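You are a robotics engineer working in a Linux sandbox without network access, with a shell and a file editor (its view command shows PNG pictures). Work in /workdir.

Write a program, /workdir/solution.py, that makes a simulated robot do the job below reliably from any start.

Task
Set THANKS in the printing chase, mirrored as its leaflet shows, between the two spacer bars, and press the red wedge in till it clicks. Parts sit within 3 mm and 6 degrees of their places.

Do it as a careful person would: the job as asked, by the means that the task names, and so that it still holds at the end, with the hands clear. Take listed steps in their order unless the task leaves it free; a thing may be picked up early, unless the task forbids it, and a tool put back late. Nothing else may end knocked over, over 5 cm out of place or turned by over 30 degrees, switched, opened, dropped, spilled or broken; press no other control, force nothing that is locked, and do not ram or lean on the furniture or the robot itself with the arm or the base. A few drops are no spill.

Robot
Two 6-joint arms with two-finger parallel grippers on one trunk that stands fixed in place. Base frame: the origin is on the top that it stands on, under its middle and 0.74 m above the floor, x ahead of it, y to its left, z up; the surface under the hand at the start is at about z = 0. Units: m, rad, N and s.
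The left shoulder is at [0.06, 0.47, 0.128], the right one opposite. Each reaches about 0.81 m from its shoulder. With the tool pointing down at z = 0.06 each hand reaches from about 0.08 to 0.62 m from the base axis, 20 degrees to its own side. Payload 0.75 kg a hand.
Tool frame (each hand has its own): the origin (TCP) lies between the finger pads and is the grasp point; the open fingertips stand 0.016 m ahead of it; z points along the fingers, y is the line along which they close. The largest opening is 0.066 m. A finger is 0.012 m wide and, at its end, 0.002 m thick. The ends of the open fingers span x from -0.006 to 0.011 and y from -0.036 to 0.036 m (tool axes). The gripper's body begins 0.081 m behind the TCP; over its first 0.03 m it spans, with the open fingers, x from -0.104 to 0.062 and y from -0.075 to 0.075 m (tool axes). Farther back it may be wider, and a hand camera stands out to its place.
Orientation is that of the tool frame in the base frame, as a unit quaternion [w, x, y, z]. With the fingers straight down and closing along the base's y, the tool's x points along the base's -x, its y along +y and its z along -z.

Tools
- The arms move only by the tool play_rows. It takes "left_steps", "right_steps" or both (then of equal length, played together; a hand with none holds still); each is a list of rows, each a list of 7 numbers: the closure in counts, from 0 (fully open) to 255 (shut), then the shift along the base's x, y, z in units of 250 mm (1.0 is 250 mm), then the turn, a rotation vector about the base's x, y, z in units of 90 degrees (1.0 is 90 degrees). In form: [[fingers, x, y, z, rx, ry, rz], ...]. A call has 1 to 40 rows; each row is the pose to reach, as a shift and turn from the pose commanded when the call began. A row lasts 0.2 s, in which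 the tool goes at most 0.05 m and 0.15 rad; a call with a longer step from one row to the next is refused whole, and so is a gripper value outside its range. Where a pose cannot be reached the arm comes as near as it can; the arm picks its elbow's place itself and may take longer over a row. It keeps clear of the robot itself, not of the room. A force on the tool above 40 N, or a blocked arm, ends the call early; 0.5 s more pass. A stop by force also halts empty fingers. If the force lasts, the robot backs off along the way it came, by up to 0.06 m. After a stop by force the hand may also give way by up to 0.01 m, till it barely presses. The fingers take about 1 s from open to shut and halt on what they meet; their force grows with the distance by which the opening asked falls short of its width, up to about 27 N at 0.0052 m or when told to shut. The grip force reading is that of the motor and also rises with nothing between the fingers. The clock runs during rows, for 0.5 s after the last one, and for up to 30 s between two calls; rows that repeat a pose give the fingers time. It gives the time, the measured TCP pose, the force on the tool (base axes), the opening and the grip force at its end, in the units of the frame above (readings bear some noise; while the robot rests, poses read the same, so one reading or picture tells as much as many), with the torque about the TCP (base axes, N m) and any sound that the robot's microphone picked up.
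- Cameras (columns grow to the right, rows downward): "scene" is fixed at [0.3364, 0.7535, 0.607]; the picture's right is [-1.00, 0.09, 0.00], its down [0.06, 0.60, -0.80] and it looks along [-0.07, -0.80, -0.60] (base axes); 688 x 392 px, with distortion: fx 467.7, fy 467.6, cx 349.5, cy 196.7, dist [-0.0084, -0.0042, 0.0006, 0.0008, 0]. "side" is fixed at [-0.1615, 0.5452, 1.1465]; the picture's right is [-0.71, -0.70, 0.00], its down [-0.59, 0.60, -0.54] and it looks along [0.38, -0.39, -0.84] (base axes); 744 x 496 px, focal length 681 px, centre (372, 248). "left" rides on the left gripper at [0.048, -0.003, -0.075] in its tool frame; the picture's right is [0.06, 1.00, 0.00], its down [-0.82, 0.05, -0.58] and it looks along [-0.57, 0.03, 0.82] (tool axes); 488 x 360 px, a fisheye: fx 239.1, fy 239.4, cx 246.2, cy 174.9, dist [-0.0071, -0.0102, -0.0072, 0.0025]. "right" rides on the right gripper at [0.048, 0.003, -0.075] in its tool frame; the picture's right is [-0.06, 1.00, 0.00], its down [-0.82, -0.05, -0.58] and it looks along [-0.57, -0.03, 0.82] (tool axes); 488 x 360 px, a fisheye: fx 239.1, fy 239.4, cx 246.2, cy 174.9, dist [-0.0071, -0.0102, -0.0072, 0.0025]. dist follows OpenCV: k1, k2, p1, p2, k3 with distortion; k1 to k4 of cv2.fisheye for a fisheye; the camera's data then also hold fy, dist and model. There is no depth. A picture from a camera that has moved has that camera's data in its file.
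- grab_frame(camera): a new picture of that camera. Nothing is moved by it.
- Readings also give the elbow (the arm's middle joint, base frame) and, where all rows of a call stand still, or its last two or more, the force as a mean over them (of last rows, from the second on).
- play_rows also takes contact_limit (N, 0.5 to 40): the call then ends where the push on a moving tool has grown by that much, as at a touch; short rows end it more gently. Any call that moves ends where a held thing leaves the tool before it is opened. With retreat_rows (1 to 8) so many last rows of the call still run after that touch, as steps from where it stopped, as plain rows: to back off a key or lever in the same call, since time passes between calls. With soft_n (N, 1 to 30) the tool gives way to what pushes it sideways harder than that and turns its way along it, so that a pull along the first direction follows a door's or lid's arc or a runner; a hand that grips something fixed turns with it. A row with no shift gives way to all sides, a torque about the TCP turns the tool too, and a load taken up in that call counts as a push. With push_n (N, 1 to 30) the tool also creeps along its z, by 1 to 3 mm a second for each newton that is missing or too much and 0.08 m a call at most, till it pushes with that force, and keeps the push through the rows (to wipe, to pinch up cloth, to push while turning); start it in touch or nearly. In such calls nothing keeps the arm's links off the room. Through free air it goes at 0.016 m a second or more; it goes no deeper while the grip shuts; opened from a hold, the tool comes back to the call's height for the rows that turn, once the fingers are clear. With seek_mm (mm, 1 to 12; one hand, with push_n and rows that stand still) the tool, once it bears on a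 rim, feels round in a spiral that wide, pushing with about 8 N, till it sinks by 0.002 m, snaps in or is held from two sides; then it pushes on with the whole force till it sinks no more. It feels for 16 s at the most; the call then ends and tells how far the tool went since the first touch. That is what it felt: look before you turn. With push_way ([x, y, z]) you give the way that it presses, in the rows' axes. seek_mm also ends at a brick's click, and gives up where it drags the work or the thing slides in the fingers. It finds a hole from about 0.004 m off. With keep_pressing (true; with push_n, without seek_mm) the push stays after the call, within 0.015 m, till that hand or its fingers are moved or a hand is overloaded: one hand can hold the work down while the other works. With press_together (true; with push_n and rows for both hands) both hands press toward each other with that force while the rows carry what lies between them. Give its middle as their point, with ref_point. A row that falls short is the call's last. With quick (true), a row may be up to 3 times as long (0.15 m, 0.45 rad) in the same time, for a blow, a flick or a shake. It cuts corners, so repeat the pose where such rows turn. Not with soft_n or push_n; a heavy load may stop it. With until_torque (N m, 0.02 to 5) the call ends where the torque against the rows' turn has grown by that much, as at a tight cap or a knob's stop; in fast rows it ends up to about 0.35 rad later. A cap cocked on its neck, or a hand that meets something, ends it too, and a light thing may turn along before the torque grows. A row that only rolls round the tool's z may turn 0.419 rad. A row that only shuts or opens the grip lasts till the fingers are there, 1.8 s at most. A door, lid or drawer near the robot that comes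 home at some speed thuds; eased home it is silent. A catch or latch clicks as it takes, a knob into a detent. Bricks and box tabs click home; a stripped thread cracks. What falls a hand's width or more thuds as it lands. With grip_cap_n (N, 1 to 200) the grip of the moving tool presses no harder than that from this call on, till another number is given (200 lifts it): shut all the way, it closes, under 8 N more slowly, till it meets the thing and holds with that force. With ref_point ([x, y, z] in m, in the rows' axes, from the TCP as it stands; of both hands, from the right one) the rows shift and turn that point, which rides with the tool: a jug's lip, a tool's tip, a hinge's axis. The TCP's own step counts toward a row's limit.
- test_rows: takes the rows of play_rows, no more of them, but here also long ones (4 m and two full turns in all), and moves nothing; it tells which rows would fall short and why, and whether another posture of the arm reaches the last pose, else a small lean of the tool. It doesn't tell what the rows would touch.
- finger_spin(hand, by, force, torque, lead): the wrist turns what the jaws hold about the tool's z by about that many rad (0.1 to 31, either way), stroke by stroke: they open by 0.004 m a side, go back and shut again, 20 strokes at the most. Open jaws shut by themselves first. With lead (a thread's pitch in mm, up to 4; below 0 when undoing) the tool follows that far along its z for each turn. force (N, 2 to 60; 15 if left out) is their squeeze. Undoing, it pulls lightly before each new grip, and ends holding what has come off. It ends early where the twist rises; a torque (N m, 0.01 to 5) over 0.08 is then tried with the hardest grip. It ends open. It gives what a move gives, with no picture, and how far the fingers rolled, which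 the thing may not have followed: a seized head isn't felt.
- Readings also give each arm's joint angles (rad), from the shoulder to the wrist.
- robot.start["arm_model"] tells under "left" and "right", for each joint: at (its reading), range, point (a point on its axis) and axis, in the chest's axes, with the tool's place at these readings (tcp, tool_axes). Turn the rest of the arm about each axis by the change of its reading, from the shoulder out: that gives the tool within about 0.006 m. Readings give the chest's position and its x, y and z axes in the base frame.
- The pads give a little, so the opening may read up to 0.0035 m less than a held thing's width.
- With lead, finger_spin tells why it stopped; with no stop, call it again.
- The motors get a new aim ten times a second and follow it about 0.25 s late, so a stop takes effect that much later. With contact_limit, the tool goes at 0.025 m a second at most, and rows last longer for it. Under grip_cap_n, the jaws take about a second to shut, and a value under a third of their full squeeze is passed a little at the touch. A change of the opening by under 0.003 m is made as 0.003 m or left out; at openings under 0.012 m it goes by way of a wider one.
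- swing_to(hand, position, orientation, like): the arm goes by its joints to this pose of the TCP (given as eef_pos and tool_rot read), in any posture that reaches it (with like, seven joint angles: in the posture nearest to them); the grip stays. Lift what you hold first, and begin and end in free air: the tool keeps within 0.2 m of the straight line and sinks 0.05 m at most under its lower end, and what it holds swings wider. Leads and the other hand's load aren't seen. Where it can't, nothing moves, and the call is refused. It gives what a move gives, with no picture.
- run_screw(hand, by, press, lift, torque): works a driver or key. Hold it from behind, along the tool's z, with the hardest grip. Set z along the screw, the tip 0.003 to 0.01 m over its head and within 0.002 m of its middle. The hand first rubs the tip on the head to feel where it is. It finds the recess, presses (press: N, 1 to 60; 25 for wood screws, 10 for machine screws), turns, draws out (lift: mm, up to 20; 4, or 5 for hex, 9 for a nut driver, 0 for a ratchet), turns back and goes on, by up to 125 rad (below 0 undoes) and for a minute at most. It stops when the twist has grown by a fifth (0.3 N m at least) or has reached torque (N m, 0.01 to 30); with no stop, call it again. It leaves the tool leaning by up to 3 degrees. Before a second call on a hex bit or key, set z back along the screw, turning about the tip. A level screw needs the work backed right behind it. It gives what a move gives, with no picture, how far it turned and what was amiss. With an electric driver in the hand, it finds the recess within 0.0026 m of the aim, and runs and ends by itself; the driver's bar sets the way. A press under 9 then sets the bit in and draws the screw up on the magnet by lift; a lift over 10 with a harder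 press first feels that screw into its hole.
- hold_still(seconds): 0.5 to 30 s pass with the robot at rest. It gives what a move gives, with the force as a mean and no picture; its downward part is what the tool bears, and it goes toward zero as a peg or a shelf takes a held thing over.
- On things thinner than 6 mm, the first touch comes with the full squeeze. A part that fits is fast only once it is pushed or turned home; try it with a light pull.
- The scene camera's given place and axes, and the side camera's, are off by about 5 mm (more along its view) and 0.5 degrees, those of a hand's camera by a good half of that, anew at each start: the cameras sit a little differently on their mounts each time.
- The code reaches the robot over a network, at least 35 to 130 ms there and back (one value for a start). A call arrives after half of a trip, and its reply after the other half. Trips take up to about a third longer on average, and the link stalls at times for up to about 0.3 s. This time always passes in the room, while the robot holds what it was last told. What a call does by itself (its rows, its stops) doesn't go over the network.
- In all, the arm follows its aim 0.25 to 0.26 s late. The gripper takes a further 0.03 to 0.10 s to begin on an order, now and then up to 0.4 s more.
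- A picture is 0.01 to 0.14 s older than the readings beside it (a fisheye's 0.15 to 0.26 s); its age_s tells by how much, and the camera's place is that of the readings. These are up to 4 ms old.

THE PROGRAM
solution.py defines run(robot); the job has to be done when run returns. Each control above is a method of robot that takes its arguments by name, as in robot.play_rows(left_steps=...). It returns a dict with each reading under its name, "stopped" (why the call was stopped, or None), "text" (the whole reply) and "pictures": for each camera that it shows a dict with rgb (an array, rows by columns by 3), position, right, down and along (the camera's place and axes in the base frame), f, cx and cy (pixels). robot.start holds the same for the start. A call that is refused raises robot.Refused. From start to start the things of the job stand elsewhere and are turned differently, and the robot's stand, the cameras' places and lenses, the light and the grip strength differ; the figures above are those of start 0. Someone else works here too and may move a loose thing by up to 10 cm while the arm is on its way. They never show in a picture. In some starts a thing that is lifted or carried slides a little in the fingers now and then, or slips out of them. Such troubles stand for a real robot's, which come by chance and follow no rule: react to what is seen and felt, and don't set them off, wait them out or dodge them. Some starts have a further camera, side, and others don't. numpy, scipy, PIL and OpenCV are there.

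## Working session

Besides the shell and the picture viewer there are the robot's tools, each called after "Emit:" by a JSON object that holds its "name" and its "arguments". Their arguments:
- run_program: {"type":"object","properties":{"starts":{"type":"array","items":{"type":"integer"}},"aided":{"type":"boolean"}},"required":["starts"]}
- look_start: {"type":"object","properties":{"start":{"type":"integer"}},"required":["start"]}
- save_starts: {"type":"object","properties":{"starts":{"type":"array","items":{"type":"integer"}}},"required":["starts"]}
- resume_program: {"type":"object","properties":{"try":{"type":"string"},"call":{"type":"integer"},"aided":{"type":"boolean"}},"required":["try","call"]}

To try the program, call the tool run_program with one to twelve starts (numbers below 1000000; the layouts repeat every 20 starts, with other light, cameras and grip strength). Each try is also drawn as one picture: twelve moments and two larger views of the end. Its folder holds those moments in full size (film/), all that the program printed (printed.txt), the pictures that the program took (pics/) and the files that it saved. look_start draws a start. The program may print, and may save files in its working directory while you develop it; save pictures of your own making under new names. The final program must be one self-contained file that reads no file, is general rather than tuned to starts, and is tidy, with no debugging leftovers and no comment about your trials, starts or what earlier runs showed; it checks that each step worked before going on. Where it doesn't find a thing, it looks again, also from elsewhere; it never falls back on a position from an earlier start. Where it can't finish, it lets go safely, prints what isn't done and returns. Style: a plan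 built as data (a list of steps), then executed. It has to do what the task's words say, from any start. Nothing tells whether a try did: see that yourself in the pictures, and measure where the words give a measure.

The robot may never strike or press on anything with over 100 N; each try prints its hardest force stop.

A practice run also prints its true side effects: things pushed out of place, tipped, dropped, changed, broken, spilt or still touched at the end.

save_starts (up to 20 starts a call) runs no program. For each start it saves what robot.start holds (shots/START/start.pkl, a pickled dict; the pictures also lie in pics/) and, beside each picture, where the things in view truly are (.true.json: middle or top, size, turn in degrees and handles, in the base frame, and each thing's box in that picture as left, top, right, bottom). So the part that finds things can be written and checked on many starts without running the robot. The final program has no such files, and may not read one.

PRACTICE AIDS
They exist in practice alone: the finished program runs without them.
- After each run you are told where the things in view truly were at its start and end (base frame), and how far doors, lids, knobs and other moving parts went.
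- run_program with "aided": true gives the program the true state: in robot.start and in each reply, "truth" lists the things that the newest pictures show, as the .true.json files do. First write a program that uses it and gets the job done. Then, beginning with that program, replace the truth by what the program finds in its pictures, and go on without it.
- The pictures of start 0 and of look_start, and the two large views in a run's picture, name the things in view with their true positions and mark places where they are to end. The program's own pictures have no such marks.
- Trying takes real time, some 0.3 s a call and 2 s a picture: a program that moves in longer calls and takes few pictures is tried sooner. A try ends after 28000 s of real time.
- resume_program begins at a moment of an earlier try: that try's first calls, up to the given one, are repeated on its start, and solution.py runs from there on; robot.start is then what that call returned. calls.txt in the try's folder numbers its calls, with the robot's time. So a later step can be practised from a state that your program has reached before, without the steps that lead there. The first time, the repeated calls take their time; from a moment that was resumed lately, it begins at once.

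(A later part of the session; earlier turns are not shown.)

```bash
cd /workdir; cat src/c_arm.py
```

```text
# ---------------------------------------------------------------- moving an arm

class Setback(Exception):
    """A step did not go as meant; it can be tried afresh."""


DOWN = pose(turn=np.diag([-1., 1, -1]))   # the tool pointing down, closing along y
TIP = np.array([3.6, 0, 16]) * MM         # the middle of the fingertips, in the tool's axes
OPEN = 66 * MM
CLEAR = 46 * MM                           # a height above everything that lies about


def pointing(x, y, z, yaw, lean=0.):
    """The tool's pose with its fingertips at x, y, z."""
    return flat(x, y, z, yaw) @ DOWN @ pose(turn=rot((0, lean, 0))) @ pose(-TIP)


def shifted(G, x=0., y=0., z=0.):
    return pose((x, y, z)) @ G


def backed(G, distance):
    return G @ pose((0, 0, -distance))


class Arm:
    """Steers a hand to true poses, allowing for the joints' friction and sag."""
    PLAY = np.array([3.3, 11.5, 3.5, 1.8, 0, 3.5]) * 1e-3   # how far a joint trails its aim, rad
    DROOP = np.array([0, 2.7, 2.4, 0, 0, 0]) * 1e-3         # rad per N m of the arm's weight
    ROW_UNITS = np.repeat([.25, np.pi / 2], 3)

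    def __init__(self, robot, world, hand):
        self.robot, self.world, self.hand, self.chain = robot, world, hand, world.chains[hand]
        self.side = 1 if hand == 'left' else -1
        self.closure, self.held, self.held_width, self.heard = 0, None, 0., []
        self.read(robot.start)
        self.aim = self.bearing(self.q)

    def bearing(self, q):
        """The aim at which the joints bear the arm's weight at q."""
        return q - self.DROOP * self.chain.load(q)

    def read(self, reply):
        angles = np.array(reply[self.hand + '_joint angles'])[Chain.JOINTS]
        q = self.chain.solve(read_pose(reply, self.hand), angles)
        self.q = angles if q is None else q
        self.width, self.force = reply[self.hand + '_width'], np.array(reply[self.hand + '_force'])

    @property
    def tool(self):
        return self.world.frame(self.hand, self.q)[0]

    def look(self):
        picture = self.robot.grab_frame(camera=self.hand)['pictures'][self.hand]
        q = self.chain.solve(camera_pose(picture) @ inv(self.world.mounts[self.hand]), self.q)
        self.q = self.q if q is None else q
        view = View(picture, self.hand, self.q, self.width, self.world.mount(self.hand))
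        self.world.advance(view)
        return view

    def joints(self, goal, margin=.1):
        """Joint angles for goal that keep this margin from their limits, or None."""
        seed = self.chain.zero.copy()
        seed[5] += np.sign(self.chain.axes[5, 2]) * wrap(yaw_of(goal[:, 1:]) - yaw_of(self.chain.home[:, 1:]))
        q = self.world.joints_for(self.hand, goal, seed)
        if q is None:
            return None
        q[5] = wrap(q[5])
        low, high = self.chain.range.T
        elbow_bent = q[2] > .5 + margin
        return q if elbow_bent and (q > low + margin).all() and (q < high - margin).all() else None

    def path(self, start, goal, pace):
        """Joint poses along the straight line from joints start to goal, easing in and out."""
        end = self.joints(goal, margin=0)
        if end is None:
            raise Setback(f"a place is out of the {self.hand} arm's reach")
        origin = self.world.frame(self.hand, start)[0]
        step, path = gap(goal, origin), []
        n = int(max(norm(step[:3]) / pace, norm(step[3:]) / .065, np.abs(end - start).sum() / .14)) + 1
        for t in (1 - np.cos(np.pi * np.arange(1, n + 1) / n)) / 2:
            between = start + t * (end - start)
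            turn = self.world.frame(self.hand, between)[0][:3, :3]
            q = self.world.joints_for(self.hand, pose(origin[:3, 3] + t * step[:3], turn), between)
            path.append(between if q is None else q)

    def rows(self, aims):
        origin = self.chain.forward(self.aim)[0]
        steps = np.array([gap(self.chain.forward(aim)[0], origin) for aim in aims])
        for last, turn in zip(steps[:, 3:], steps[1:, 3:]):
            if norm(turn - last) > np.pi:  # a turn beyond half a circle goes on the same way round
                turn *= 1 - 2 * np.pi / norm(turn)
        return {self.hand + '_steps': [[self.closure, *step.tolist()] for step in steps / self.ROW_UNITS]}

    def reaches(self, goal):
        """Whether the arm gets to goal without meeting the robot itself."""
        if self.joints(goal) is None or self.joints(backed(goal, .04)) is None:
            return False
        path = self.path(self.q, backed(goal, .04), .05)
        aims = [*path[::len(path) // 12 + 1], path[-1], self.joints(goal)]
        return 'fall short' not in self.robot.test_rows(**self.rows(aims))['text']

    def send(self, aims, **options):
        """Play these joint aims as rows; a call that ends early or loses the load is a setback."""
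        try:
            reply = self.robot.play_rows(**self.rows(aims), **options)
        except self.robot.Refused as refusal:
            self.aim = self.bearing(self.q)
            raise Setback(f'a move was refused: {refusal}')
        self.read(reply)
        self.heard.append(reply.get('heard', ''))
        fault = reply['stopped'] or ('out of reach' in reply['text'] and 'out of reach')
        self.aim = self.bearing(self.q) if fault or options else aims[-1]
        if self.held and self.width < self.held_width - 4 * MM:
            part, self.held = self.held, None
            part.lose(self.tool @ part.local)
            raise Setback(f'{part.name} slipped out of the {self.hand} hand')
        if fault and not options:
            raise Setback(f'the {self.hand} arm stopped: {fault}')

    def follow(self, path, touching):
        """Play joint poses, each aimed ahead by the joints' play, and learn from what is left over."""
        anchor, lead, aims = self.q, self.aim - self.bearing(self.q), []
        start, gain = self.q, .7 if norm(path[-1] - self.q) > .15 else .4
        for q in path:
            moving = np.abs(q - anchor) > 1.5e-3
            lead, anchor = np.where(moving, self.PLAY * np.sign(q - anchor), lead), np.where(moving, q, anchor)
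            if not aims:
                aims.append(self.bearing(start) + lead)
            aims.append(self.bearing(q) + lead)
        self.send(aims + aims[-1:])
        if not touching and self.force[2] < 5.5:
            found = self.aim - self.bearing(self.q)
            expected = np.where(anchor != start, lead, np.clip(found, -self.PLAY, self.PLAY))
            self.aim = self.aim + gain * np.clip(expected - found, -.03, .03)

    def move(self, goal, pace=25 * MM, touching=False):
        path = self.path(self.q, goal, pace)
        for leg in np.array_split(path, len(path) // 26 + 1):
            self.follow(leg, touching)

    def miss(self, goal):
        """How far the fingertips, and things a little beside them, are from goal."""
        error = gap(goal, self.tool)
        return max(norm(error[:2]), .6 * abs(error[2]), .05 * norm(error[3:]))

    def settle(self, goal, within, tries, pace=5 * MM, touching=False):
        for _ in range(tries):
            if self.miss(goal) > within:
                aligned = norm(gap(goal, self.tool)[3:]) < .5 * DEG
                self.move(pose(goal[:3, 3], self.tool[:3, :3]) if aligned else goal, pace, touching)

    def grip(self, width):
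        self.closure = int(np.clip(round(255 * (1 - width / OPEN)), 0, 255))
        self.send([self.aim] * 2)

    def press(self, force, **options):
        self.send([self.aim] * 10, push_n=force, **options)

    def lowest(self, G):
        """The height of the fingertips or of what they hold, with the tool at G."""
        points = [TIP, *apply(self.held.local, self.held.shape.corners)] if self.held else [TIP]
        return apply(G, points)[:, 2].min()

    def rise(self, height=CLEAR):
        goal = shifted(self.tool, z=height - self.lowest(self.tool))
        for _ in range(3):
            if self.lowest(self.tool) < height - 4 * MM:
                self.move(goal, 8 * MM)

    def travel(self, goal, height=CLEAR):
        """Go to goal over everything on the table, turning well away from the leaflet."""
        self.rise(height)
        above = shifted(goal, z=max(0, height - self.lowest(goal)))
        end = self.joints(above, margin=0)
        if end is not None and np.abs(end - self.q)[3:].max() > 1:
            half = self.world.frame(self.hand, (self.q + end) / 2)[0]
            half[:3, 3] = (self.tool[:3, 3] + above[:3, 3]) / 2
            half[0, 3] = np.clip(half[0, 3], .22, .33)
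            self.move(shifted(half, z=max(0, height - self.lowest(half))))
        self.move(above)
        if above[2, 3] > goal[2, 3] + MM:
            self.move(goal, 8 * MM)

    def park(self):
        spot = pointing(.25, .34 * self.side, .17, -self.side * np.pi / 2)
        if norm(self.tool[:3, 3] - spot[:3, 3]) > 20 * MM:
            self.travel(spot, .09)
```

```bash
cd /workdir; cat src/d_job.py
```

```text
# ---------------------------------------------------------------- choosing grips

SYMMETRIC = ('H', 'N', 'S', 'bar', 'wedge')
HAND_BODY = np.array([(x, y * side, -81) for x, y in ((-104, 40), (62, 40), (0, 75)) for side in (1, -1)]) * MM
HANDLE = np.array([(0, 0, 29), (22, 7, 5)]) * MM  # middle and half size of what is gripped of the wedge
Grip = collections.namedtuple('Grip', 'cost arm local size opening')


def clearance(points, bodies):
    """The least distance of points from bodies; below zero inside one."""
    least = 1.
    for shape, G in bodies:
        beyond = np.abs(apply(inv(G), points)[:, None] - shape.middles) - shape.halves
        least = min(least, (norm(np.maximum(beyond, 0), axis=2) + np.minimum(beyond.max(2), 0)).min())
    return least


@functools.cache
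def finger_points(opening):
    return np.array([(x, side * (opening / 2 / MM + out), 16 - up)
                     for up in (0, 4, 8, 13, 19, 26, 36) for x in np.linspace(-1.3 - .36 * up, 8.8 + .2 * up, 4)
                     for out in (0, 2 + .44 * up) for side in (1, -1)]) * MM


def crowding(G, opening, bodies):
    """A cost for how near the hand at G comes to the table, to bodies and to the leaning leaflet."""
    fingers, body = apply(G, finger_points(opening)), apply(G, HAND_BODY)
    room = min(clearance(fingers, bodies), fingers[:, 2].min() - FLOOR)
    leaflet = (body[:, 0] - .47 - .55 * body[:, 2]).max()
    return (3 * max(0, 2.5 * MM - room) + .2 * max(0, leaflet) + max(0, 40 * MM - body[:, 2].min())) / MM


def holds(part):
    """Ways to grip a part: a cost, the tool's pose in the part's axes and the width gripped."""
    middle, half = HANDLE if part.name == 'wedge' else (part.shape.middles[0], part.shape.halves[0])
    depth = (6.5 if part.name == 'bar' else 7.5) * MM
    offsets = {'bar': (36, 45, 0, -36), 'wedge': (0,)}.get(part.name, (0, 4, -4))
    for axis, sign, lean in itertools.product(range(3), (1, -1), np.arange(-180, 180, 15) * DEG):
        closing = sign * np.eye(3)[axis]
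        way = rot(closing * lean) @ ((1, 0, 0) if axis == 2 else (0, 0, -1))
        across = np.cross(closing, way)
        tips = middle + way * (depth - (half / (np.abs(way) + 1e-9)).min())
        for k, offset in enumerate(offsets):
            place = tips + offset * MM * (across * (1, 0, 0) if part.name == 'bar' else across)
            if 2 * half[axis] < OPEN - 12 * MM:
                yield .4 * k + (axis != 1), pose(place, np.c_[across, closing, way]) @ pose(-TIP), 2 * half[axis]


def leans(held):
    """The tool's leans that let a part, held so, come to rest; the more upright, the less the cost."""
    for lean in np.arange(-50, 36, 5) * DEG:
        up = (pointing(0, 0, 0, 0, lean) @ held)[2, :3]
        tilt = np.arccos(min(1, np.abs(up).max()))
        if tilt < 16 * DEG:
            yield 25 * (1 - round(up[2])) + tilt / (8 * DEG) + abs(lean), lean


def rested(shape, G, floor):
    """The pose that a part takes when it is let go at G over a floor."""
    up = G[2, :3]
    face = np.sign(up) * (np.abs(up) == np.abs(up).max())
    G = pose(G[:3, 3], G[:3, :3] @ rot(np.cross(face, up)))
    return shifted(G, z=floor - apply(G, shape.corners)[:, 2].min())


# ---------------------------------------------------------------- the job

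# How far a part may be from where it is thought to be: shifts, then turns.
RESTING = np.array([6 * MM, 6 * MM, 2 * MM, .3 * DEG, .3 * DEG, 10 * DEG])
SEATED = np.array([1.5 * MM, 1.5 * MM, .3 * MM, .2 * DEG, .2 * DEG, 2 * DEG])
HELD = np.array([2 * MM, 1.5 * MM, 1.2 * MM, .7 * DEG, .7 * DEG, 1 * DEG])
SLID = np.array([6 * MM, 1.5 * MM, 5 * MM, .7 * DEG, 10 * DEG, 1 * DEG])
FIXED = np.full(6, 1e-6)
WEDGE_LIES = [pose(), pose((0, .017, .01), rot((np.pi / 2, 0, 0)))]


def in_axes(spread, turn):
    """A spread given along outer axes, along those of a part that is turned so."""
    return np.sqrt(spread.reshape(2, 3) ** 2 @ turn[:3, :3] ** 2).ravel()


class Job:
    def __init__(self, robot):
        self.world = World(robot.start)
        self.arms = {hand: Arm(robot, self.world, hand) for hand in ('left', 'right')}
        self.chase = self.world.chase

    def use(self, arm):
        for other in self.arms.values():
            if other is not arm:
                other.park()
        return arm

    def bodies(self):
        return [(p.shape, self.world.where(p)) for p in self.world.parts + [self.chase]
                if p.on in ('table', 'chase')]

    def holder(self):
        return next((arm for arm in self.arms.values() if arm.held), None)

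    # -- seeing

    def spot_chase(self, view):
        world, camera = self.world, self.world.camera(view)[0]
        yaws = np.round(world.x[world.PLACE[2]] / (5 * DEG) + np.arange(-4, 5)) * 5 * DEG
        hits = [view.search(camera, CHASE, z, (.33, .33, .33), yaws, cell=2 * MM)[0] for z in (.005, .02, .035)]
        seed = max(hits, key=lambda hit: hit[0])[1]
        was, self.chase.on = self.chase.on, 'chase'
        if self.chase in world.observe(view, {self.chase: FIXED}, reaches=WIDE, seed=seed, fingers=True):
            return True
        self.chase.on = was
        return False

    def find_chase(self, arm):
        middle = arm.side * self.world.x[self.world.PLACE[1]]
        for x, y in ((.33, .04), (.33, .1), (.33, -.02), (.25, 0)):
            arm.travel(pointing(x, arm.side * max(0, middle + y), .13, 0), .1)
            view = arm.look()
            self.world.observe(view, {}, reaches=(16, *WIDE), fingers=True)
            if self.spot_chase(view):
                return
        raise Setback('the chase was not found')

    def calibrate(self, hand):
        """Learn an arm's errors from pictures of its fingers and of the chase."""
        arm, world = self.use(self.arms[hand]), self.world
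        self.find_chase(arm)
        x, y = world.x[world.PLACE[:2]]
        for dx, dy, z, yaw in ((0, .03, .09, -45), (0, .05, .08, -90), (0, .03, .09, -170),
                               (0, .2, .12, -90), (-.12, .03, .07, -90), (0, .08, .05, -90)):
            arm.travel(pointing(max(.21, x + dx), arm.side * max(.02, arm.side * y + dy), z, arm.side * yaw * DEG))
            world.observe(arm.look(), {self.chase: FIXED}, reaches=WIDE, fingers=True)

    def survey(self, view):
        """Find the loose parts in a picture."""
        world, camera, hits = self.world, self.world.camera(view)[0], []
        for name, shape in LETTERS.items():
            yaws = np.arange(-180, 0 if name in SYMMETRIC else 180, 10) * DEG
            hits += [(score - .68, shape, G) for score, G in view.search(camera, shape, FLOOR + .023, (.6, .4, -1), yaws)]
        yaws = np.arange(-90, 90, 4) * DEG
        hits += [(score - .6, BAR, G) for score, G in view.search(camera, BAR, FLOOR + .016, (1, 0, -1), yaws, 2)]
        for patch in view.patches(-.2, .15, 25):
            score, G = max((view.cover(camera, WEDGE, lie, patch) for lie in WEDGE_LIES), key=lambda hit: hit[0])
            hits.append((score - .7, WEDGE, G))
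        before, spreads = {p: (p.on, p.local) for p in world.parts}, {}
        for merit, shape, G in sorted(hits, key=lambda hit: -hit[0]):
            free = [p for p in world.parts if p.shape is shape and p.on in ('table', None) and p not in spreads]
            taken = [(p.shape, world.where(p)) for p in world.parts if p in spreads or p.on == 'chase']
            near = G[0, 3] < .5 and norm(G[:2, 3] - camera[:2, 3]) < .25
            if merit > 0 and free and near and clearance(apply(G, [shape.corners.mean(0)]), taken) > 2 * MM:
                part = min(free, key=lambda p: norm(p.local[:2, 3] - G[:2, 3]) if p.on else 15 * MM)
                part.on, part.local, spreads[part] = 'table', G, in_axes(RESTING, G)
        seen = world.observe(view, spreads, reaches=(10, 6, 4, 3))
        for part in spreads:
            if part not in seen:
                part.on, part.local = before[part]

    def look_at(self, x, y):
        arm = self.use(self.arms['left' if y > 0 else 'right'])
        arm.travel(pointing(np.clip(x, .22, .37), arm.side * max(.03, abs(y)), .15, -arm.side * np.pi / 2))
        arm.grip(OPEN)
        self.survey(arm.look())

    def look_over(self, spots):
        """Look at these spots, given as x, and y from the chase."""
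        for x, y in spots:
            self.look_at(x, y + self.world.x[self.world.PLACE[1]])

    def locate(self, name):
        """The loose part of this name nearest to the chase, looked for where need be."""
        parts, middle = [p for p in self.world.parts if p.name == name], self.world.x[self.world.PLACE[1]]
        spots = [(x, y + middle) for x, y in SPOTS]
        for part in parts:
            if part.on is None and part.local[0, 3] > 0:
                spots = sorted([part.local[:2, 3], *spots], key=lambda spot: norm(spot - part.local[:2, 3]))
        while not any(p.on == 'table' for p in parts):
            if not spots:
                raise Setback(f'{name} was not found')
            self.look_at(*spots.pop(0))
        return min((p for p in parts if p.on == 'table'), key=lambda p: abs(p.local[1, 3] - middle))

    def refit(self, arm, part):
        """Measure a resting part again from close by."""
        view, before = arm.look(), part.local
        part.local = rested(part.shape, part.local, FLOOR)
        if part not in self.world.observe(view, {part: in_axes(RESTING, part.local)}, reaches=WIDE):
            part.lose(before)
            self.survey(view)
        if part.on is None or norm(gap(part.local, before) * np.repeat([1, .04], 3)) > 15 * MM:
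            raise Setback(f'{part.name} is not where it was')

    def trace_slide(self, view, part):
        """Take up a new pose of a held part if the picture clearly speaks for it."""
        world, before = self.world, part.local
        best = world.fit(view, {part: in_axes(HELD, before)}).quality.get(part, 0) + .15, before
        for x, z, pitch in ((0, 0, 0), (0, 4, 0), (5, 2, 0), (-5, 2, 0), (0, 2, 12), (0, 2, -12)):
            if best[0] < .8:
                part.local = pose(TIP + np.array([x, 0, z]) * MM, rot((0, pitch * DEG, 0))) @ pose(-TIP) @ before
                fit = world.fit(view, {part: in_axes(SLID, before)}, reaches=WIDE)
                best = max(best, (fit.quality.get(part, 0), fit.poses[part]), key=lambda hit: hit[0])
        part.local = best[1] if best[0] > GOOD_FIT else before

    def watch(self, arm):
        """Measure the chase, what is in it and what the hand holds; gives what was seen."""
        view = arm.look()
        spreads = {p: SEATED for p in self.world.parts if p.on == 'chase'} | {self.chase: FIXED}
        if arm.held:
            self.trace_slide(view, arm.held)
            spreads[arm.held] = in_axes(HELD, arm.held.local)
        return self.world.observe(view, spreads)

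    # -- handling

    def slot_for(self, arm, part, held, place):
        """A pose in the chase at place to which this arm can bring a part held so, or None."""
        chase, options = self.world.where(self.chase), []
        for yaw in (-90,) if part.name in LETTERS else (-90, 90):
            slot = flat(place[0] * MM, place[1] * MM, BED * MM, yaw * DEG)
            if held[2, 2] < -np.cos(12 * DEG) and abs(held[1, 1]) > .9:
                q = arm.joints(shifted(chase @ slot @ inv(held), z=.04), margin=.12)
                options += [] if q is None else [(abs(q[5]), slot)]
        return min(options, key=lambda option: option[0])[1] if options else None

    def choose_grip(self, part, place):
        G, bodies, options = part.local, self.bodies(), []
        for cost, local, size in holds(part):
            goal = G @ local
            if goal[2, 2] > -.6:
                continue
            tightness, opening = min((crowding(goal, size + spare, bodies) + .5 * k, size + spare)
                                     for k, spare in enumerate((12 * MM, 7 * MM)))
            aside = 5 + min(leans(inv(local)), default=(99,))[0]
            for arm in self.arms.values():
                q = arm.joints(goal) if tightness < 40 else None
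                if q is not None:
                    direct = self.slot_for(arm, part, inv(local), place) is not None
                    total = cost + tightness + .3 * abs(q[5]) + 3 * (1 + goal[2, 2]) + aside * (not direct)
                    options.append(Grip(total + 2 * part.failures[arm.hand], arm, local, size, opening))
        for grip in sorted(options, key=lambda grip: grip.cost):
            if self.use(grip.arm).reaches(G @ grip.local):
                return grip
        part.lose(G)
        raise Setback(f'{part.name} is out of reach')

    def pick(self, part, grip):
        arm = grip.arm
        arm.rise()
        arm.grip(OPEN)
        arm.travel(backed(part.local @ grip.local, .04))
        self.refit(arm, part)
        arm.grip(grip.opening)
        arm.settle(backed(part.local @ grip.local, 15 * MM), 1.5 * MM, 3, 8 * MM)
        self.refit(arm, part)
        goal = part.local @ grip.local
        arm.settle(backed(goal, 14 * MM), 1.2 * MM, 3)
        arm.settle(goal, .9 * MM, 4)
        if arm.miss(goal) < 3 * MM:
            arm.grip(0)
        if not -4.5 * MM < arm.width - grip.size < 2 * MM:
            arm.grip(grip.opening)
            part.lose(part.local)
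            part.failures[arm.hand] += 1
            raise Setback(f'{part.name} was missed')
        arm.held, arm.held_width = part, arm.width
        part.on, part.local = arm.hand, inv(arm.tool) @ part.local
        arm.rise()

    def release(self, arm, on, spare):
        part, arm.held = arm.held, None
        G = inv(self.world.frame(on)[0]) @ arm.tool @ part.local
        part.on, part.local = on, rested(part.shape, G, BED * MM if on == 'chase' else FLOOR)
        arm.grip(arm.width + spare)
        arm.rise(50 * MM)
        arm.grip(OPEN)

    def set_down(self, arm):
        """Set the held part, as upright as may be, on the bare table where both hands reach."""
        part, others, options = arm.held, self.bodies(), []
        middle, corners = self.world.x[self.world.PLACE[1]], apply(part.local, part.shape.corners)
        rim = apply(part.local, part.shape.points[::5])
        for (cost, lean), yaw in itertools.product(leans(part.local), np.arange(4) * np.pi / 2):
            turned = pointing(0, 0, 0, yaw, lean)
            heading = (turned @ part.local)[1, 0]
            cost += 2 * (1 + (heading if part.name in LETTERS else -abs(heading)))
            for x, y in itertools.product((.22, .19), np.arange(-.06, .07, .02)):
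                G = shifted(turned, *(np.array([x, y]) - apply(turned, corners).mean(0)[:2]), MM - arm.lowest(turned))
                beside_trays = np.abs(apply(G, corners)[:, 1] - middle).max() - .12
                total = (cost + 10 * abs(y) + 20 * (.22 - x) + 300 * max(0, beside_trays) * (x > .2)
                         + 300 * max(0, .025 - clearance(apply(G, rim), others)) + crowding(G, OPEN, ()))
                options.append((total, G))
        for _, G in sorted(options, key=lambda option: option[0]):
            if arm.reaches(G):
                break
        else:
            raise Setback(f'there is no room to set {part.name} down')
        arm.travel(shifted(G, z=CLEAR))
        self.watch(arm)
        arm.settle(shifted(G, z=MM - arm.lowest(G)), MM, 2, 8 * MM)
        self.release(arm, 'table', 8 * MM)

    def fetch(self, name, place):
        """Get the part into a hand that can bring it to place; gives that arm and the slot."""
        for _ in range(5):
            if not self.holder():
                part = self.locate(name)
                self.pick(part, self.choose_grip(part, place))
            arm = self.holder()
            slot = self.slot_for(arm, arm.held, arm.held.local, place) if arm.held.name == name else None
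            if slot is not None:
                return arm, slot
            self.set_down(arm)
        raise Setback(f'{name} could not be taken the right way')

    def insert(self, arm, slot, way):
        """Lead the held part into the chase by these offsets from its slot."""
        part, world = arm.held, self.world
        dither = (0, 0, 1, -1)[part.failures['entry'] % 4]

        def goal(x, y, z):
            return world.where(self.chase) @ shifted(slot, x * MM, y * MM, z * MM) @ inv(part.local)

        arm.travel(goal(*way[0][1:3], CLEAR / MM - BED))
        if self.chase not in self.watch(arm):
            world.unsettle_chase(50 * MM)
            self.find_chase(arm)
            raise Setback('the chase is not where it was')
        for kind, x, y, z in way:
            if kind == 'look':
                arm.settle(goal(x, y, z), 1.2 * MM, 3)
                self.watch(arm)
            elif kind == 'aim':
                arm.settle(goal(x, y + dither, z), .6 * MM, 6)
            elif kind == 'push':
                arm.settle(goal(x, y, z), .6 * MM, 2, 3 * MM, touching=True)
                world.unsettle_chase(MM)
            else:
                arm.settle(goal(x, y + dither, z), 1.5 * MM, 2, 3 * MM, touching=True)
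                self.watch(arm)
            bottom = apply(arm.tool @ part.local, part.shape.corners[::2])[:, 2].max() / MM
            if bottom > (RIM - 1.2 if kind == 'enter' else BED + z + 6):
                part.failures['entry'] += 1
                raise Setback(f'{part.name} did not go in')

    # -- the steps

    def set_part(self, name, place, way):
        arm, slot = self.fetch(name, place)
        part = arm.held
        self.insert(arm, slot, way)
        self.release(arm, 'chase', 5 * MM)
        self.watch(arm)

    def lock(self, place, way):
        arm, slot = self.fetch('wedge', place)
        self.insert(arm, slot, way)
        arm.heard.clear()
        arm.press(25, seek_mm=3)
        if not any(arm.heard):
            raise Setback('the wedge did not click')
        self.watch(arm)
        self.release(arm, 'chase', 8 * MM)
        self.watch(arm)

    def withdraw(self):
        for arm in self.arms.values():
            arm.park()


# ---------------------------------------------------------------- the plan

WORD = 'SKNAHT'  # from the robot's left to its right
SPOTS = [(.33, .2), (.33, .28), (.35, -.2), (.35, -.28), (.22, .1), (.22, -.1), (.2, .26), (.37, .12),
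         (.37, -.1), (.2, -.26), (.33, .38), (.33, -.38)]


def letter_place(name):
    before = WORD[:WORD.index(name)]
    return FAR - 34, SIDE - sum(GLYPHS[other][0] for other in before) - GLYPHS[name][0] / 2


# Ways into the chase: what is done at each offset (mm) from a part's place.
FAR_BAR = [('look', -5, 0, 12), ('aim', -5, 0, 11), ('enter', -5, 0, 2), ('push', 0, 0, 2)]
BESIDE = [('look', -4, -4, 11), ('push', -4, -4, 4), ('push', 0, 0, 4)]
LAST = [('look', -4, -4, 11), ('push', -4, 0, 11), ('aim', -4, -.7, 11), ('enter', -4, -.7, 3.5), ('push', 0, -.7, 4)]
NEAR_BAR = [('look', -7.6, 0, 12), ('aim', -7.6, 0, 11), ('enter', -7.6, 0, 3)]
LOCKING = [('look', -10, 0, 11), ('push', 0, 0, 11), ('look', -1.3, 0, 11), ('push', -1.3, 0, 10.5)]

PLAN = [
    (Job.calibrate, 'left'),
    (Job.look_over, SPOTS[:2]),
    (Job.calibrate, 'right'),
    (Job.look_over, SPOTS[2:4]),
    (Job.set_part, 'bar', (FAR - 7, 0), FAR_BAR),
    *[(Job.set_part, name, letter_place(name), LAST if name == WORD[-1] else BESIDE) for name in WORD],
    (Job.set_part, 'bar', (FAR - 61, 0), NEAR_BAR),
    (Job.lock, (FAR - 78, 0), LOCKING),
    (Job.withdraw,),
]


def run(robot):
    job = Job(robot)
    for action, *arguments in PLAN:
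        for attempt in range(6):
            try:
                action(job, *arguments)
                break
            except Setback as setback:
                print(setback)
        else:
            return
```

```bash
cd /workdir; cat src/z_debug.py; cat dev/resume.py dev/ctx.sh dev/tail.sh dev/slides.py; cat tmp/all.txt | head -60
```

```text
# ======== debug harness
import pickle, traceback, time, os
np.set_printoptions(precision=2, suppress=True, linewidth=200)
_LOG = open('dbg.txt', 'w'); _CALLS = []; _VIEWS = []; _S = dict(n=0, truth=None)
def _p(*a): print(*a, file=_LOG, flush=True)
def _fmt(G): return '(%.1f %.1f %.1f y%.1f t%.1f)' % (*G[:3, 3] * 1e3, yaw_of(G) / DEG, np.arccos(min(1, abs(G[2, 2]))) / DEG)
def _wrap(cls, name, show):
    f = getattr(cls, name)
    def g(self, *a, **k):
        _p('>', name, show(self, *a, **k)); return f(self, *a, **k)
    setattr(cls, name, g); return f, g
_follow = Arm.follow
def _follow2(self, path, *a):
    q0, s0 = self.q, self.aim
    try: _follow(self, path, *a)
    finally:
        _CALLS.append(dict(h=self.hand, q0=q0, s0=s0, path=np.array(path), q1=self.q, s1=self.aim, held=bool(self.held)))
        e = gap(self.tool, self.world.frame(self.hand, path[-1])[0])
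        _p('   c%d mv' % _S['n'], self.hand[0], len(path), _fmt(self.tool), 'err', e[:3] * 1e3, (e[3:] / DEG), 'F', self.force, 'w %.1f' % (self.width * 1e3), _held(self))
def _held(arm):
    if not arm.held or not _S['truth']: return ''
    p = arm.held; G = arm.tool @ p.local; c = apply(G, (p.shape.low + p.shape.high + [0, 0, .002 * (p.name in LETTERS)]) / 2)
    ts = [t for t in _S['truth'] if (('letter ' + p.name.lower()) if p.name in LETTERS else p.name) in t['name']]
    if not ts: return ''
    t = min(ts, key=lambda t: norm(t['centre'] - c))
    return 'HELD %s d %s tilt %s est %.0f' % (p.name, np.round((t['centre'] - c) * 1e3).astype(int), t.get('tilt'), np.arccos(min(1, G[2, 2])) / DEG)
Arm.follow = _follow2
_send = Arm.send
def _send2(self, aims, **o):
    try: _send(self, aims, **o)
    finally:
        if np.ptp(np.array(aims), axis=0).max() == 0: _p('   c%d still' % _S['n'], self.closure, o, 'w %.1f' % (self.width * 1e3), _fmt(self.tool), self.force)
Arm.send = _send2
_sinit = Setback.__init__
def _sinit2(self, *a): _sinit(self, *a); _p('!! SETBACK', *a)
Setback.__init__ = _sinit2
_vinit = View.__init__
def _vinit2(self, picture, hand, q, width, mount):
    _vinit(self, picture, hand, q, width, mount); self.no = len(_VIEWS)
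    _VIEWS.append(dict(pic=picture, hand=hand, q=q, width=width, call=_S['n'], truth=_S['truth']))
View.__init__ = _vinit2
_fit = World.fit
def _fit2(self, view, spreads, **k):
    _VIEWS[view.no].setdefault('fits', []).append(dict(x=self.x.copy(), P=self.P.copy(), k=k, parts=[(p.name, p.on, p.local.copy(), spreads.get(p)) for p in self.parts + [self.chase]]))
    f = _fit(self, view, spreads, **k); out = []
    for p, q in f.quality.items():
        out.append('%s %.2f/%d' % (p.name if p else 'fing', q, len(f.matches[p][0])) + (' ' + (_fmt(f.poses[p]) if p is not self.chase else str(f.x[48:] * [1e3, 1e3, 1 / DEG])) if p else ''))
        if p and p.on == view.hand: out[-1] += ' =' + _fmt(inv(self.frame('chase', None, f.x)[0]) @ self.frame(p.on, view.q, f.x)[0] @ f.poses[p])
    _p('   c%d v%d' % (_S['n'], view.no), ' | '.join(out))
    im = cv2.resize(view.image[:, :, ::-1].clip(0, 255).astype(np.uint8), None, fx=2, fy=2, interpolation=cv2.INTER_CUBIC); C = self.camera(view, f.x)[0]
    for p, (loc, found, n, w) in f.matches.items():
        G = self.frame(p.on, view.q, f.x)[0] @ f.poses[p] if p else self.frame(view.hand, view.q, f.x)[0]
        uv = view.project(C, apply(G, loc)); r = ((uv - found) * n).sum(1)
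        for u, rr, ww in zip(uv, r, w): cv2.circle(im, tuple(np.round((u + .5) * 2 - .5).astype(int).tolist()), 1, (0, 255, 0) if abs(rr) < 1 and ww > 0 else (255, 0, 255), -1)
    cv2.imwrite('v%03d.jpg' % view.no, im)
    return f
World.fit = _fit2
for _n, _s in dict(pick=lambda s, p, g: (p.name, _fmt(p.local), g.arm.hand, _fmt(g.local), round(float(g.opening), 3), round(float(g.cost), 1)), set_down=lambda s, a: '', insert=lambda s, a, *r, **k: (a.held.name, a.hand),
                   release=lambda s, a, *r, **k: _fmt(inv(s.world.where(s.chase)) @ a.tool @ a.held.local), locate=lambda s, n, *r, **k: n).items():
    _wrap(Job, _n, _s)
_run = run
class _Robot:
    def __init__(s, r): s.r = r; s.start = r.start; s.Refused = r.Refused
    def __getattr__(s, n):
        def f(**k):
            r = getattr(s.r, n)(**k); _S['n'] += 1
            ex = {k: v for k, v in r.items() if not (k.startswith(('left_', 'right_', 'chest', 'every row')) or 'allow a turn' in k or k in ('stopped', 'text', 'time_s', 'truth', 'pictures'))}
            if n != 'grab_frame' and (ex or r['stopped']): _p('   !! c%d' % _S['n'], n, r['stopped'], str(ex)[:300])
            if r.get('truth'):
                _S['truth'] = r['truth']
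                ch = [t for t in r['truth'] if 'chase' in t['name']]
                if ch: _p('      truth', ' '.join('%s(%d %d %d y%d t%d)' % (t['name'].replace('letter ', '')[:3], *np.round((np.array(t['centre']) - ch[0]['centre']) * 1e3 + [0, 0, 10]), t['yaw'], t['tilt']) for t in r['truth']
                                        if any(w in t['name'] for w in ('letter', 'bar', 'wedge')) and abs(t['centre'][0] - ch[0]['centre'][0]) < .07 and abs(t['centre'][1] - ch[0]['centre'][1]) < .1), 'chase', ch[0]['centre'], ch[0]['yaw'])
            return r
        return f
_STATES = []; _RESUME = None
def _save(job, label):
    w = job.world
    _STATES.append(dict(call=_S['n'], label=label, x=w.x.copy(), P=w.P.copy(), last_q=dict(w.last_q), parts=[{k: v for k, v in vars(p).items() if k != 'shape'} for p in w.parts + [w.chase]],
                        arms=[dict(closure=a.closure, aim=a.aim, q=a.q, width=a.width, held_width=a.held_width, held=w.parts.index(a.held) if a.held else None) for a in job.arms.values()]))
def _stepper(k, f):
    def g(job, *a):
        _save(job, k); _p('>> step', k, f.__name__, a[:1], 'call', _S['n']); return f(job, *a)
    g.__name__ = f.__name__
    return g
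PLAN[:] = [(_stepper(k, s[0]), *s[1:]) for k, s in enumerate(PLAN)]
_jinit = Job.__init__
def _jinit2(self, robot):
    if not _RESUME: return _jinit(self, robot)
    start, st = _RESUME; robot.start = start; _jinit(self, robot); w = self.world; _S['n'] = st['call']
    w.x, w.P, w.last_q = st['x'], st['P'], st['last_q']
    for p, d in zip(w.parts + [w.chase], st['parts']): vars(p).update(d)
    for a, d in zip(self.arms.values(), st['arms']): vars(a).update(d); a.held = None if d['held'] is None else w.parts[d['held']]
    del PLAN[:st['label']]
Job.__init__ = _jinit2
def run(robot):
    robot = _Robot(robot)
    try: _run(robot)
    except Exception: traceback.print_exc(file=_LOG); print(traceback.format_exc()[-600:])
    finally:
        _LOG.flush(); pickle.dump(dict(states=_STATES, calls=_CALLS, views=_VIEWS, start={k: v for k, v in robot.start.items()}), open('log.pkl', 'wb'))
# resume.py RUN STEP : build solution.py that goes on from that step; prints the call number
import sys,pickle,base64,os
L=pickle.load(open(f'/workdir/runs/{sys.argv[1]}/log.pkl','rb')); st=[s for s in L['states'] if s['label']==int(sys.argv[2])][int(sys.argv[3]) if len(sys.argv)>3 else 0]
start={k:v for k,v in L['start'].items() if k not in('truth','text')}
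start['pictures']={h:{k:v for k,v in p.items() if k!='rgb'} for h,p in start['pictures'].items()}
os.system('/workdir/dev/build.sh')
open('/workdir/solution.py','a').write('\nimport base64\n_RESUME = pickle.loads(base64.b64decode(%r))\n'%base64.b64encode(pickle.dumps((start,st))))
print('call',st['call'])
#!/bin/bash
# ctx.sh RUN regex before after [nth]
awk '/truth/{if($0==last)next; last=$0; if(!ENVIRON["ALL"]){gsub(/[a-z] b\([^)]*\) /,"")}; sub(/ *truth/,"   T:")} {print}' /workdir/runs/$1/dbg.txt | sed -e 's/  */ /g' -e 's/\[ /[/g' | if [ -z "$ALL" ]; then sed -E 's/[SKNAHT] [01]\.[0-9]+\/[0-9]+ \([^)]*\) \| //g'; else cat; fi | if [ -n "$NOT" ]; then grep -v "$NOT"; else cat; fi > /tmp/ctx.txt
n=$(grep -n -E "$2" /tmp/ctx.txt | sed -n "${5:-1}p" | cut -d: -f1); a=$((n-$3)); [ $a -lt 1 ] && a=1
sed -n "${a},$((n+$4))p" /tmp/ctx.txt | cut -c1-${W:-200}
#!/bin/bash
# tail.sh RUN 'awk regex of first line' NTH COUNT
awk -v pat="$2" -v nth="${3:-1}" '$0~pat{n++} n>=nth' /workdir/runs/$1/dbg.txt | awk '/truth/{if($0==last)next; last=$0; if(!ENVIRON["ALL"]){gsub(/[a-z] b\([^)]*\) /,"")}; sub(/ *truth/,"   T:")} {print}' | sed -e 's/  */ /g' -e 's/\[ /[/g' | if [ -z "$ALL" ]; then sed -E 's/[SKNAHT] [01]\.[0-9]+\/[0-9]+ \([^)]*\) \| //g'; else cat; fi | cut -c1-${W:-250} | head -${4:-50}
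import sys,re,glob,numpy as np
for run in sys.argv[1:]:
  for f in sorted(glob.glob(f'/workdir/runs/{run}*/dbg.txt')):
    seq=[];out=[]
    def flush():
        if seq:
            t=[s[3]-s[5] for s in seq]; dz=[s[2][2] for s in seq]
            if max(np.abs(t))>=3 or max(dz)-min(dz)>=4 or abs(dz[0])>=4: out.append(f"  {seq[0][1]} c{seq[0][0]}: "+' '.join(f"{s[3]}/{s[5]}:{s[2][2]}" for s in seq[:9]))
        seq.clear()
    for l in open(f):
        m=re.search(r'c(\d+) mv.* t([\d.]+)\) err.*HELD (\S+) d \[(.*)\] tilt (\S+) est (\d+)',l)
        if m: seq.append((int(m[1]),m[3],[int(v) for v in m[4].split()],int(m[5]),int(m[6]),round(float(m[2]))))
        if l.startswith('> release') or 'SETBACK' in l: flush()
        if 'SETBACK' in l and 'slip' in l: out.append(l.strip())
    print(f.split('/')[-2]); print('\n'.join(out))
0 ['scene', 'right', 'left', 'side'] [0.3193, 0.1521, 0.2538] [0.3303, -0.1232, 0.2469] [0.3364 0.7535 0.607 ] (392, 688, 3) (360, 488, 3) 239.1
    ('folded cream t-shirt', (0.305, -0.455, 0.031)) -89.0 [0.189, 0.229, 0.021]
    ('letter a block', (0.411, 0.321, 0.016)) -88.0 [0.028, 0.04, 0.023]
    ('letter e block', (0.269, 0.26, 0.016)) -94.0 [0.022, 0.04, 0.023]
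    ('letter h block', (0.412, 0.203, 0.016)) -15.0 [0.031, 0.04, 0.023]
    ('letter k block', (0.279, 0.327, 0.016)) 161.0 [0.032, 0.04, 0.023]
    ('letter n block', (0.411, 0.26, 0.016)) -92.0 [0.03, 0.04, 0.023]
    ('letter r block', (0.34, 0.199, 0.016)) -94.0 [0.026, 0.04, 0.023]
    ('letter s block', (0.347, 0.294, 0.016)) 79.0 [0.024, 0.04, 0.023]
    ('letter t block', (0.269, 0.199, 0.016)) -88.0 [0.025, 0.04, 0.023]
    ('locking wedge', (0.44, -0.267, 0.021)) 7.0 [0.06, 0.02, 0.034]
    ('printing chase', (0.34, 0.01, 0.01)) -90.0 [0.215, 0.133, 0.02]
    ('spacer bar', (0.429, -0.173, 0.012)) 7.0 [0.169, 0.014, 0.016]
    ('spacer bar', (0.435, -0.219, 0.012)) 7.0 [0.169, 0.014, 0.016]
    ('spacer tray', (0.435, -0.221, 0.006)) -83.0 [0.16, 0.23, 0.012]
    ('type leaflet', (0.594, 0.119, 0.133)) -87.0 [0.42, 0.193, 0.265]
    ('type tray', (0.34, 0.26, 0.006)) -90.0 [0.2, 0.23, 0.012]
1 ['scene', 'right', 'left', 'side'] [0.3038, 0.1814, 0.2851] [0.2839, -0.0446, 0.2483] [-0.1313  0.372   0.7694] (392, 688, 3) (360, 488, 3) 239.1
    ('letter a block', (0.42, 0.252, 0.016)) -176.0 [0.028, 0.04, 0.023]
    ('letter e block', (0.269, 0.26, 0.016)) -94.0 [0.022, 0.04, 0.023]
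    ('letter h block', (0.397, 0.18, 0.016)) -92.0 [0.031, 0.04, 0.023]
    ('letter k block', (0.278, 0.333, 0.016)) -97.0 [0.032, 0.04, 0.023]
    ('letter n block', (0.326, 0.253, 0.016)) -106.0 [0.03, 0.04, 0.023]
    ('letter r block', (0.34, 0.199, 0.016)) -94.0 [0.026, 0.04, 0.023]
    ('letter s block', (0.335, 0.308, 0.016)) -107.0 [0.024, 0.04, 0.023]
    ('letter t block', (0.196, 0.059, 0.012)) -158.0 [0.025, 0.04, 0.023]
    ('locking wedge', (0.333, -0.255, 0.021)) -3.0 [0.06, 0.02, 0.034]
    ('printing chase', (0.34, 0.01, 0.01)) -90.0 [0.215, 0.133, 0.02]
    ('spacer bar', (0.336, -0.207, 0.012)) -3.0 [0.169, 0.014, 0.016]
    ('spacer bar', (0.338, -0.161, 0.012)) -3.0 [0.169, 0.014, 0.016]
    ('spacer tray', (0.335, -0.209, 0.006)) -93.0 [0.16, 0.23, 0.012]
    ('type leaflet', (0.6, 0.036, 0.133)) -82.0 [0.42, 0.193, 0.265]
    ('type tray', (0.34, 0.26, 0.006)) -90.0 [0.2, 0.23, 0.012]
2 ['scene', 'right', 'left', 'side'] [0.37, 0.2867, 0.2659] [0.3345, -0.1089, 0.2494] [-0.1521 -0.3665  0.7516] (392, 688, 3) (360, 488, 3) 239.1
    ('folded cream t-shirt', (0.305, -0.455, 0.031)) -89.0 [0.189, 0.229, 0.021]
    ('letter a block', (0.401, 0.298, 0.016)) -22.0 [0.028, 0.04, 0.023]
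    ('letter e block', (0.269, 0.26, 0.016)) -94.0 [0.022, 0.04, 0.023]
    ('letter h block', (0.34, 0.26, 0.016)) -87.0 [0.031, 0.04, 0.023]
    ('letter k block', (0.269, 0.321, 0.016)) -87.0 [0.032, 0.04, 0.023]
    ('letter n block', (0.402, 0.214, 0.016)) 30.0 [0.03, 0.04, 0.023]
    ('letter r block', (0.34, 0.199, 0.016)) -94.0 [0.026, 0.04, 0.023]
    ('letter s block', (0.34, 0.321, 0.016)) -92.0 [0.024, 0.04, 0.023]
    ('letter t block', (0.269, 0.199, 0.016)) -88.0 [0.025, 0.04, 0.023]
    ('locking wedge', (0.336, -0.275, 0.021)) -5.0 [0.06, 0.02, 0.034]
    ('printing chase', (0.34, 0.01, 0.01)) -90.0 [0.215, 0.133, 0.02]
    ('spacer bar', (0.34, -0.227, 0.012)) -5.0 [0.169, 0.014, 0.016]
    ('spacer bar', (0.344, -0.181, 0.012)) -5.0 [0.169, 0.014, 0.016]
    ('spacer tray', (0.34, -0.229, 0.006)) -95.0 [0.16, 0.23, 0.012]
    ('type leaflet', (0.61, -0.015, 0.133)) -92.0 [0.42, 0.193, 0.265]
    ('type tray', (0.34, 0.26, 0.006)) -90.0 [0.2, 0.23, 0.012]
3 ['scene', 'right', 'left', 'side'] [0.317, 0.1578, 0.2725] [0.283, -0.0519, 0.2614] [-0.1789  1.1543  1.1566] (392, 688, 3) (360, 488, 3) 239.1
    ('letter a block', (0.348, 0.317, 0.016)) 106.0 [0.028, 0.04, 0.023]
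    ('letter e block', (0.269, 0.26, 0.016)) -94.0 [0.022, 0.04, 0.023]
    ('letter h block', (0.413, 0.317, 0.016)) -21.0 [0.031, 0.04, 0.023]
    ('letter k block', (0.253, 0.311, 0.016)) -85.0 [0.032, 0.04, 0.023]
    ('letter n block', (0.412, 0.22, 0.016)) 138.0 [0.03, 0.04, 0.023]
    ('letter r block', (0.34, 0.199, 0.016)) -94.0 [0.026, 0.04, 0.023]
    ('letter s block', (0.432, 0.138, 0.012)) 179.0 [0.024, 0.04, 0.023]
    ('letter t block', (0.269, 0.199, 0.016)) -88.0 [0.025, 0.04, 0.023]
    ('locking wedge', (0.315, -0.252, 0.021)) -7.0 [0.06, 0.02, 0.034]
```

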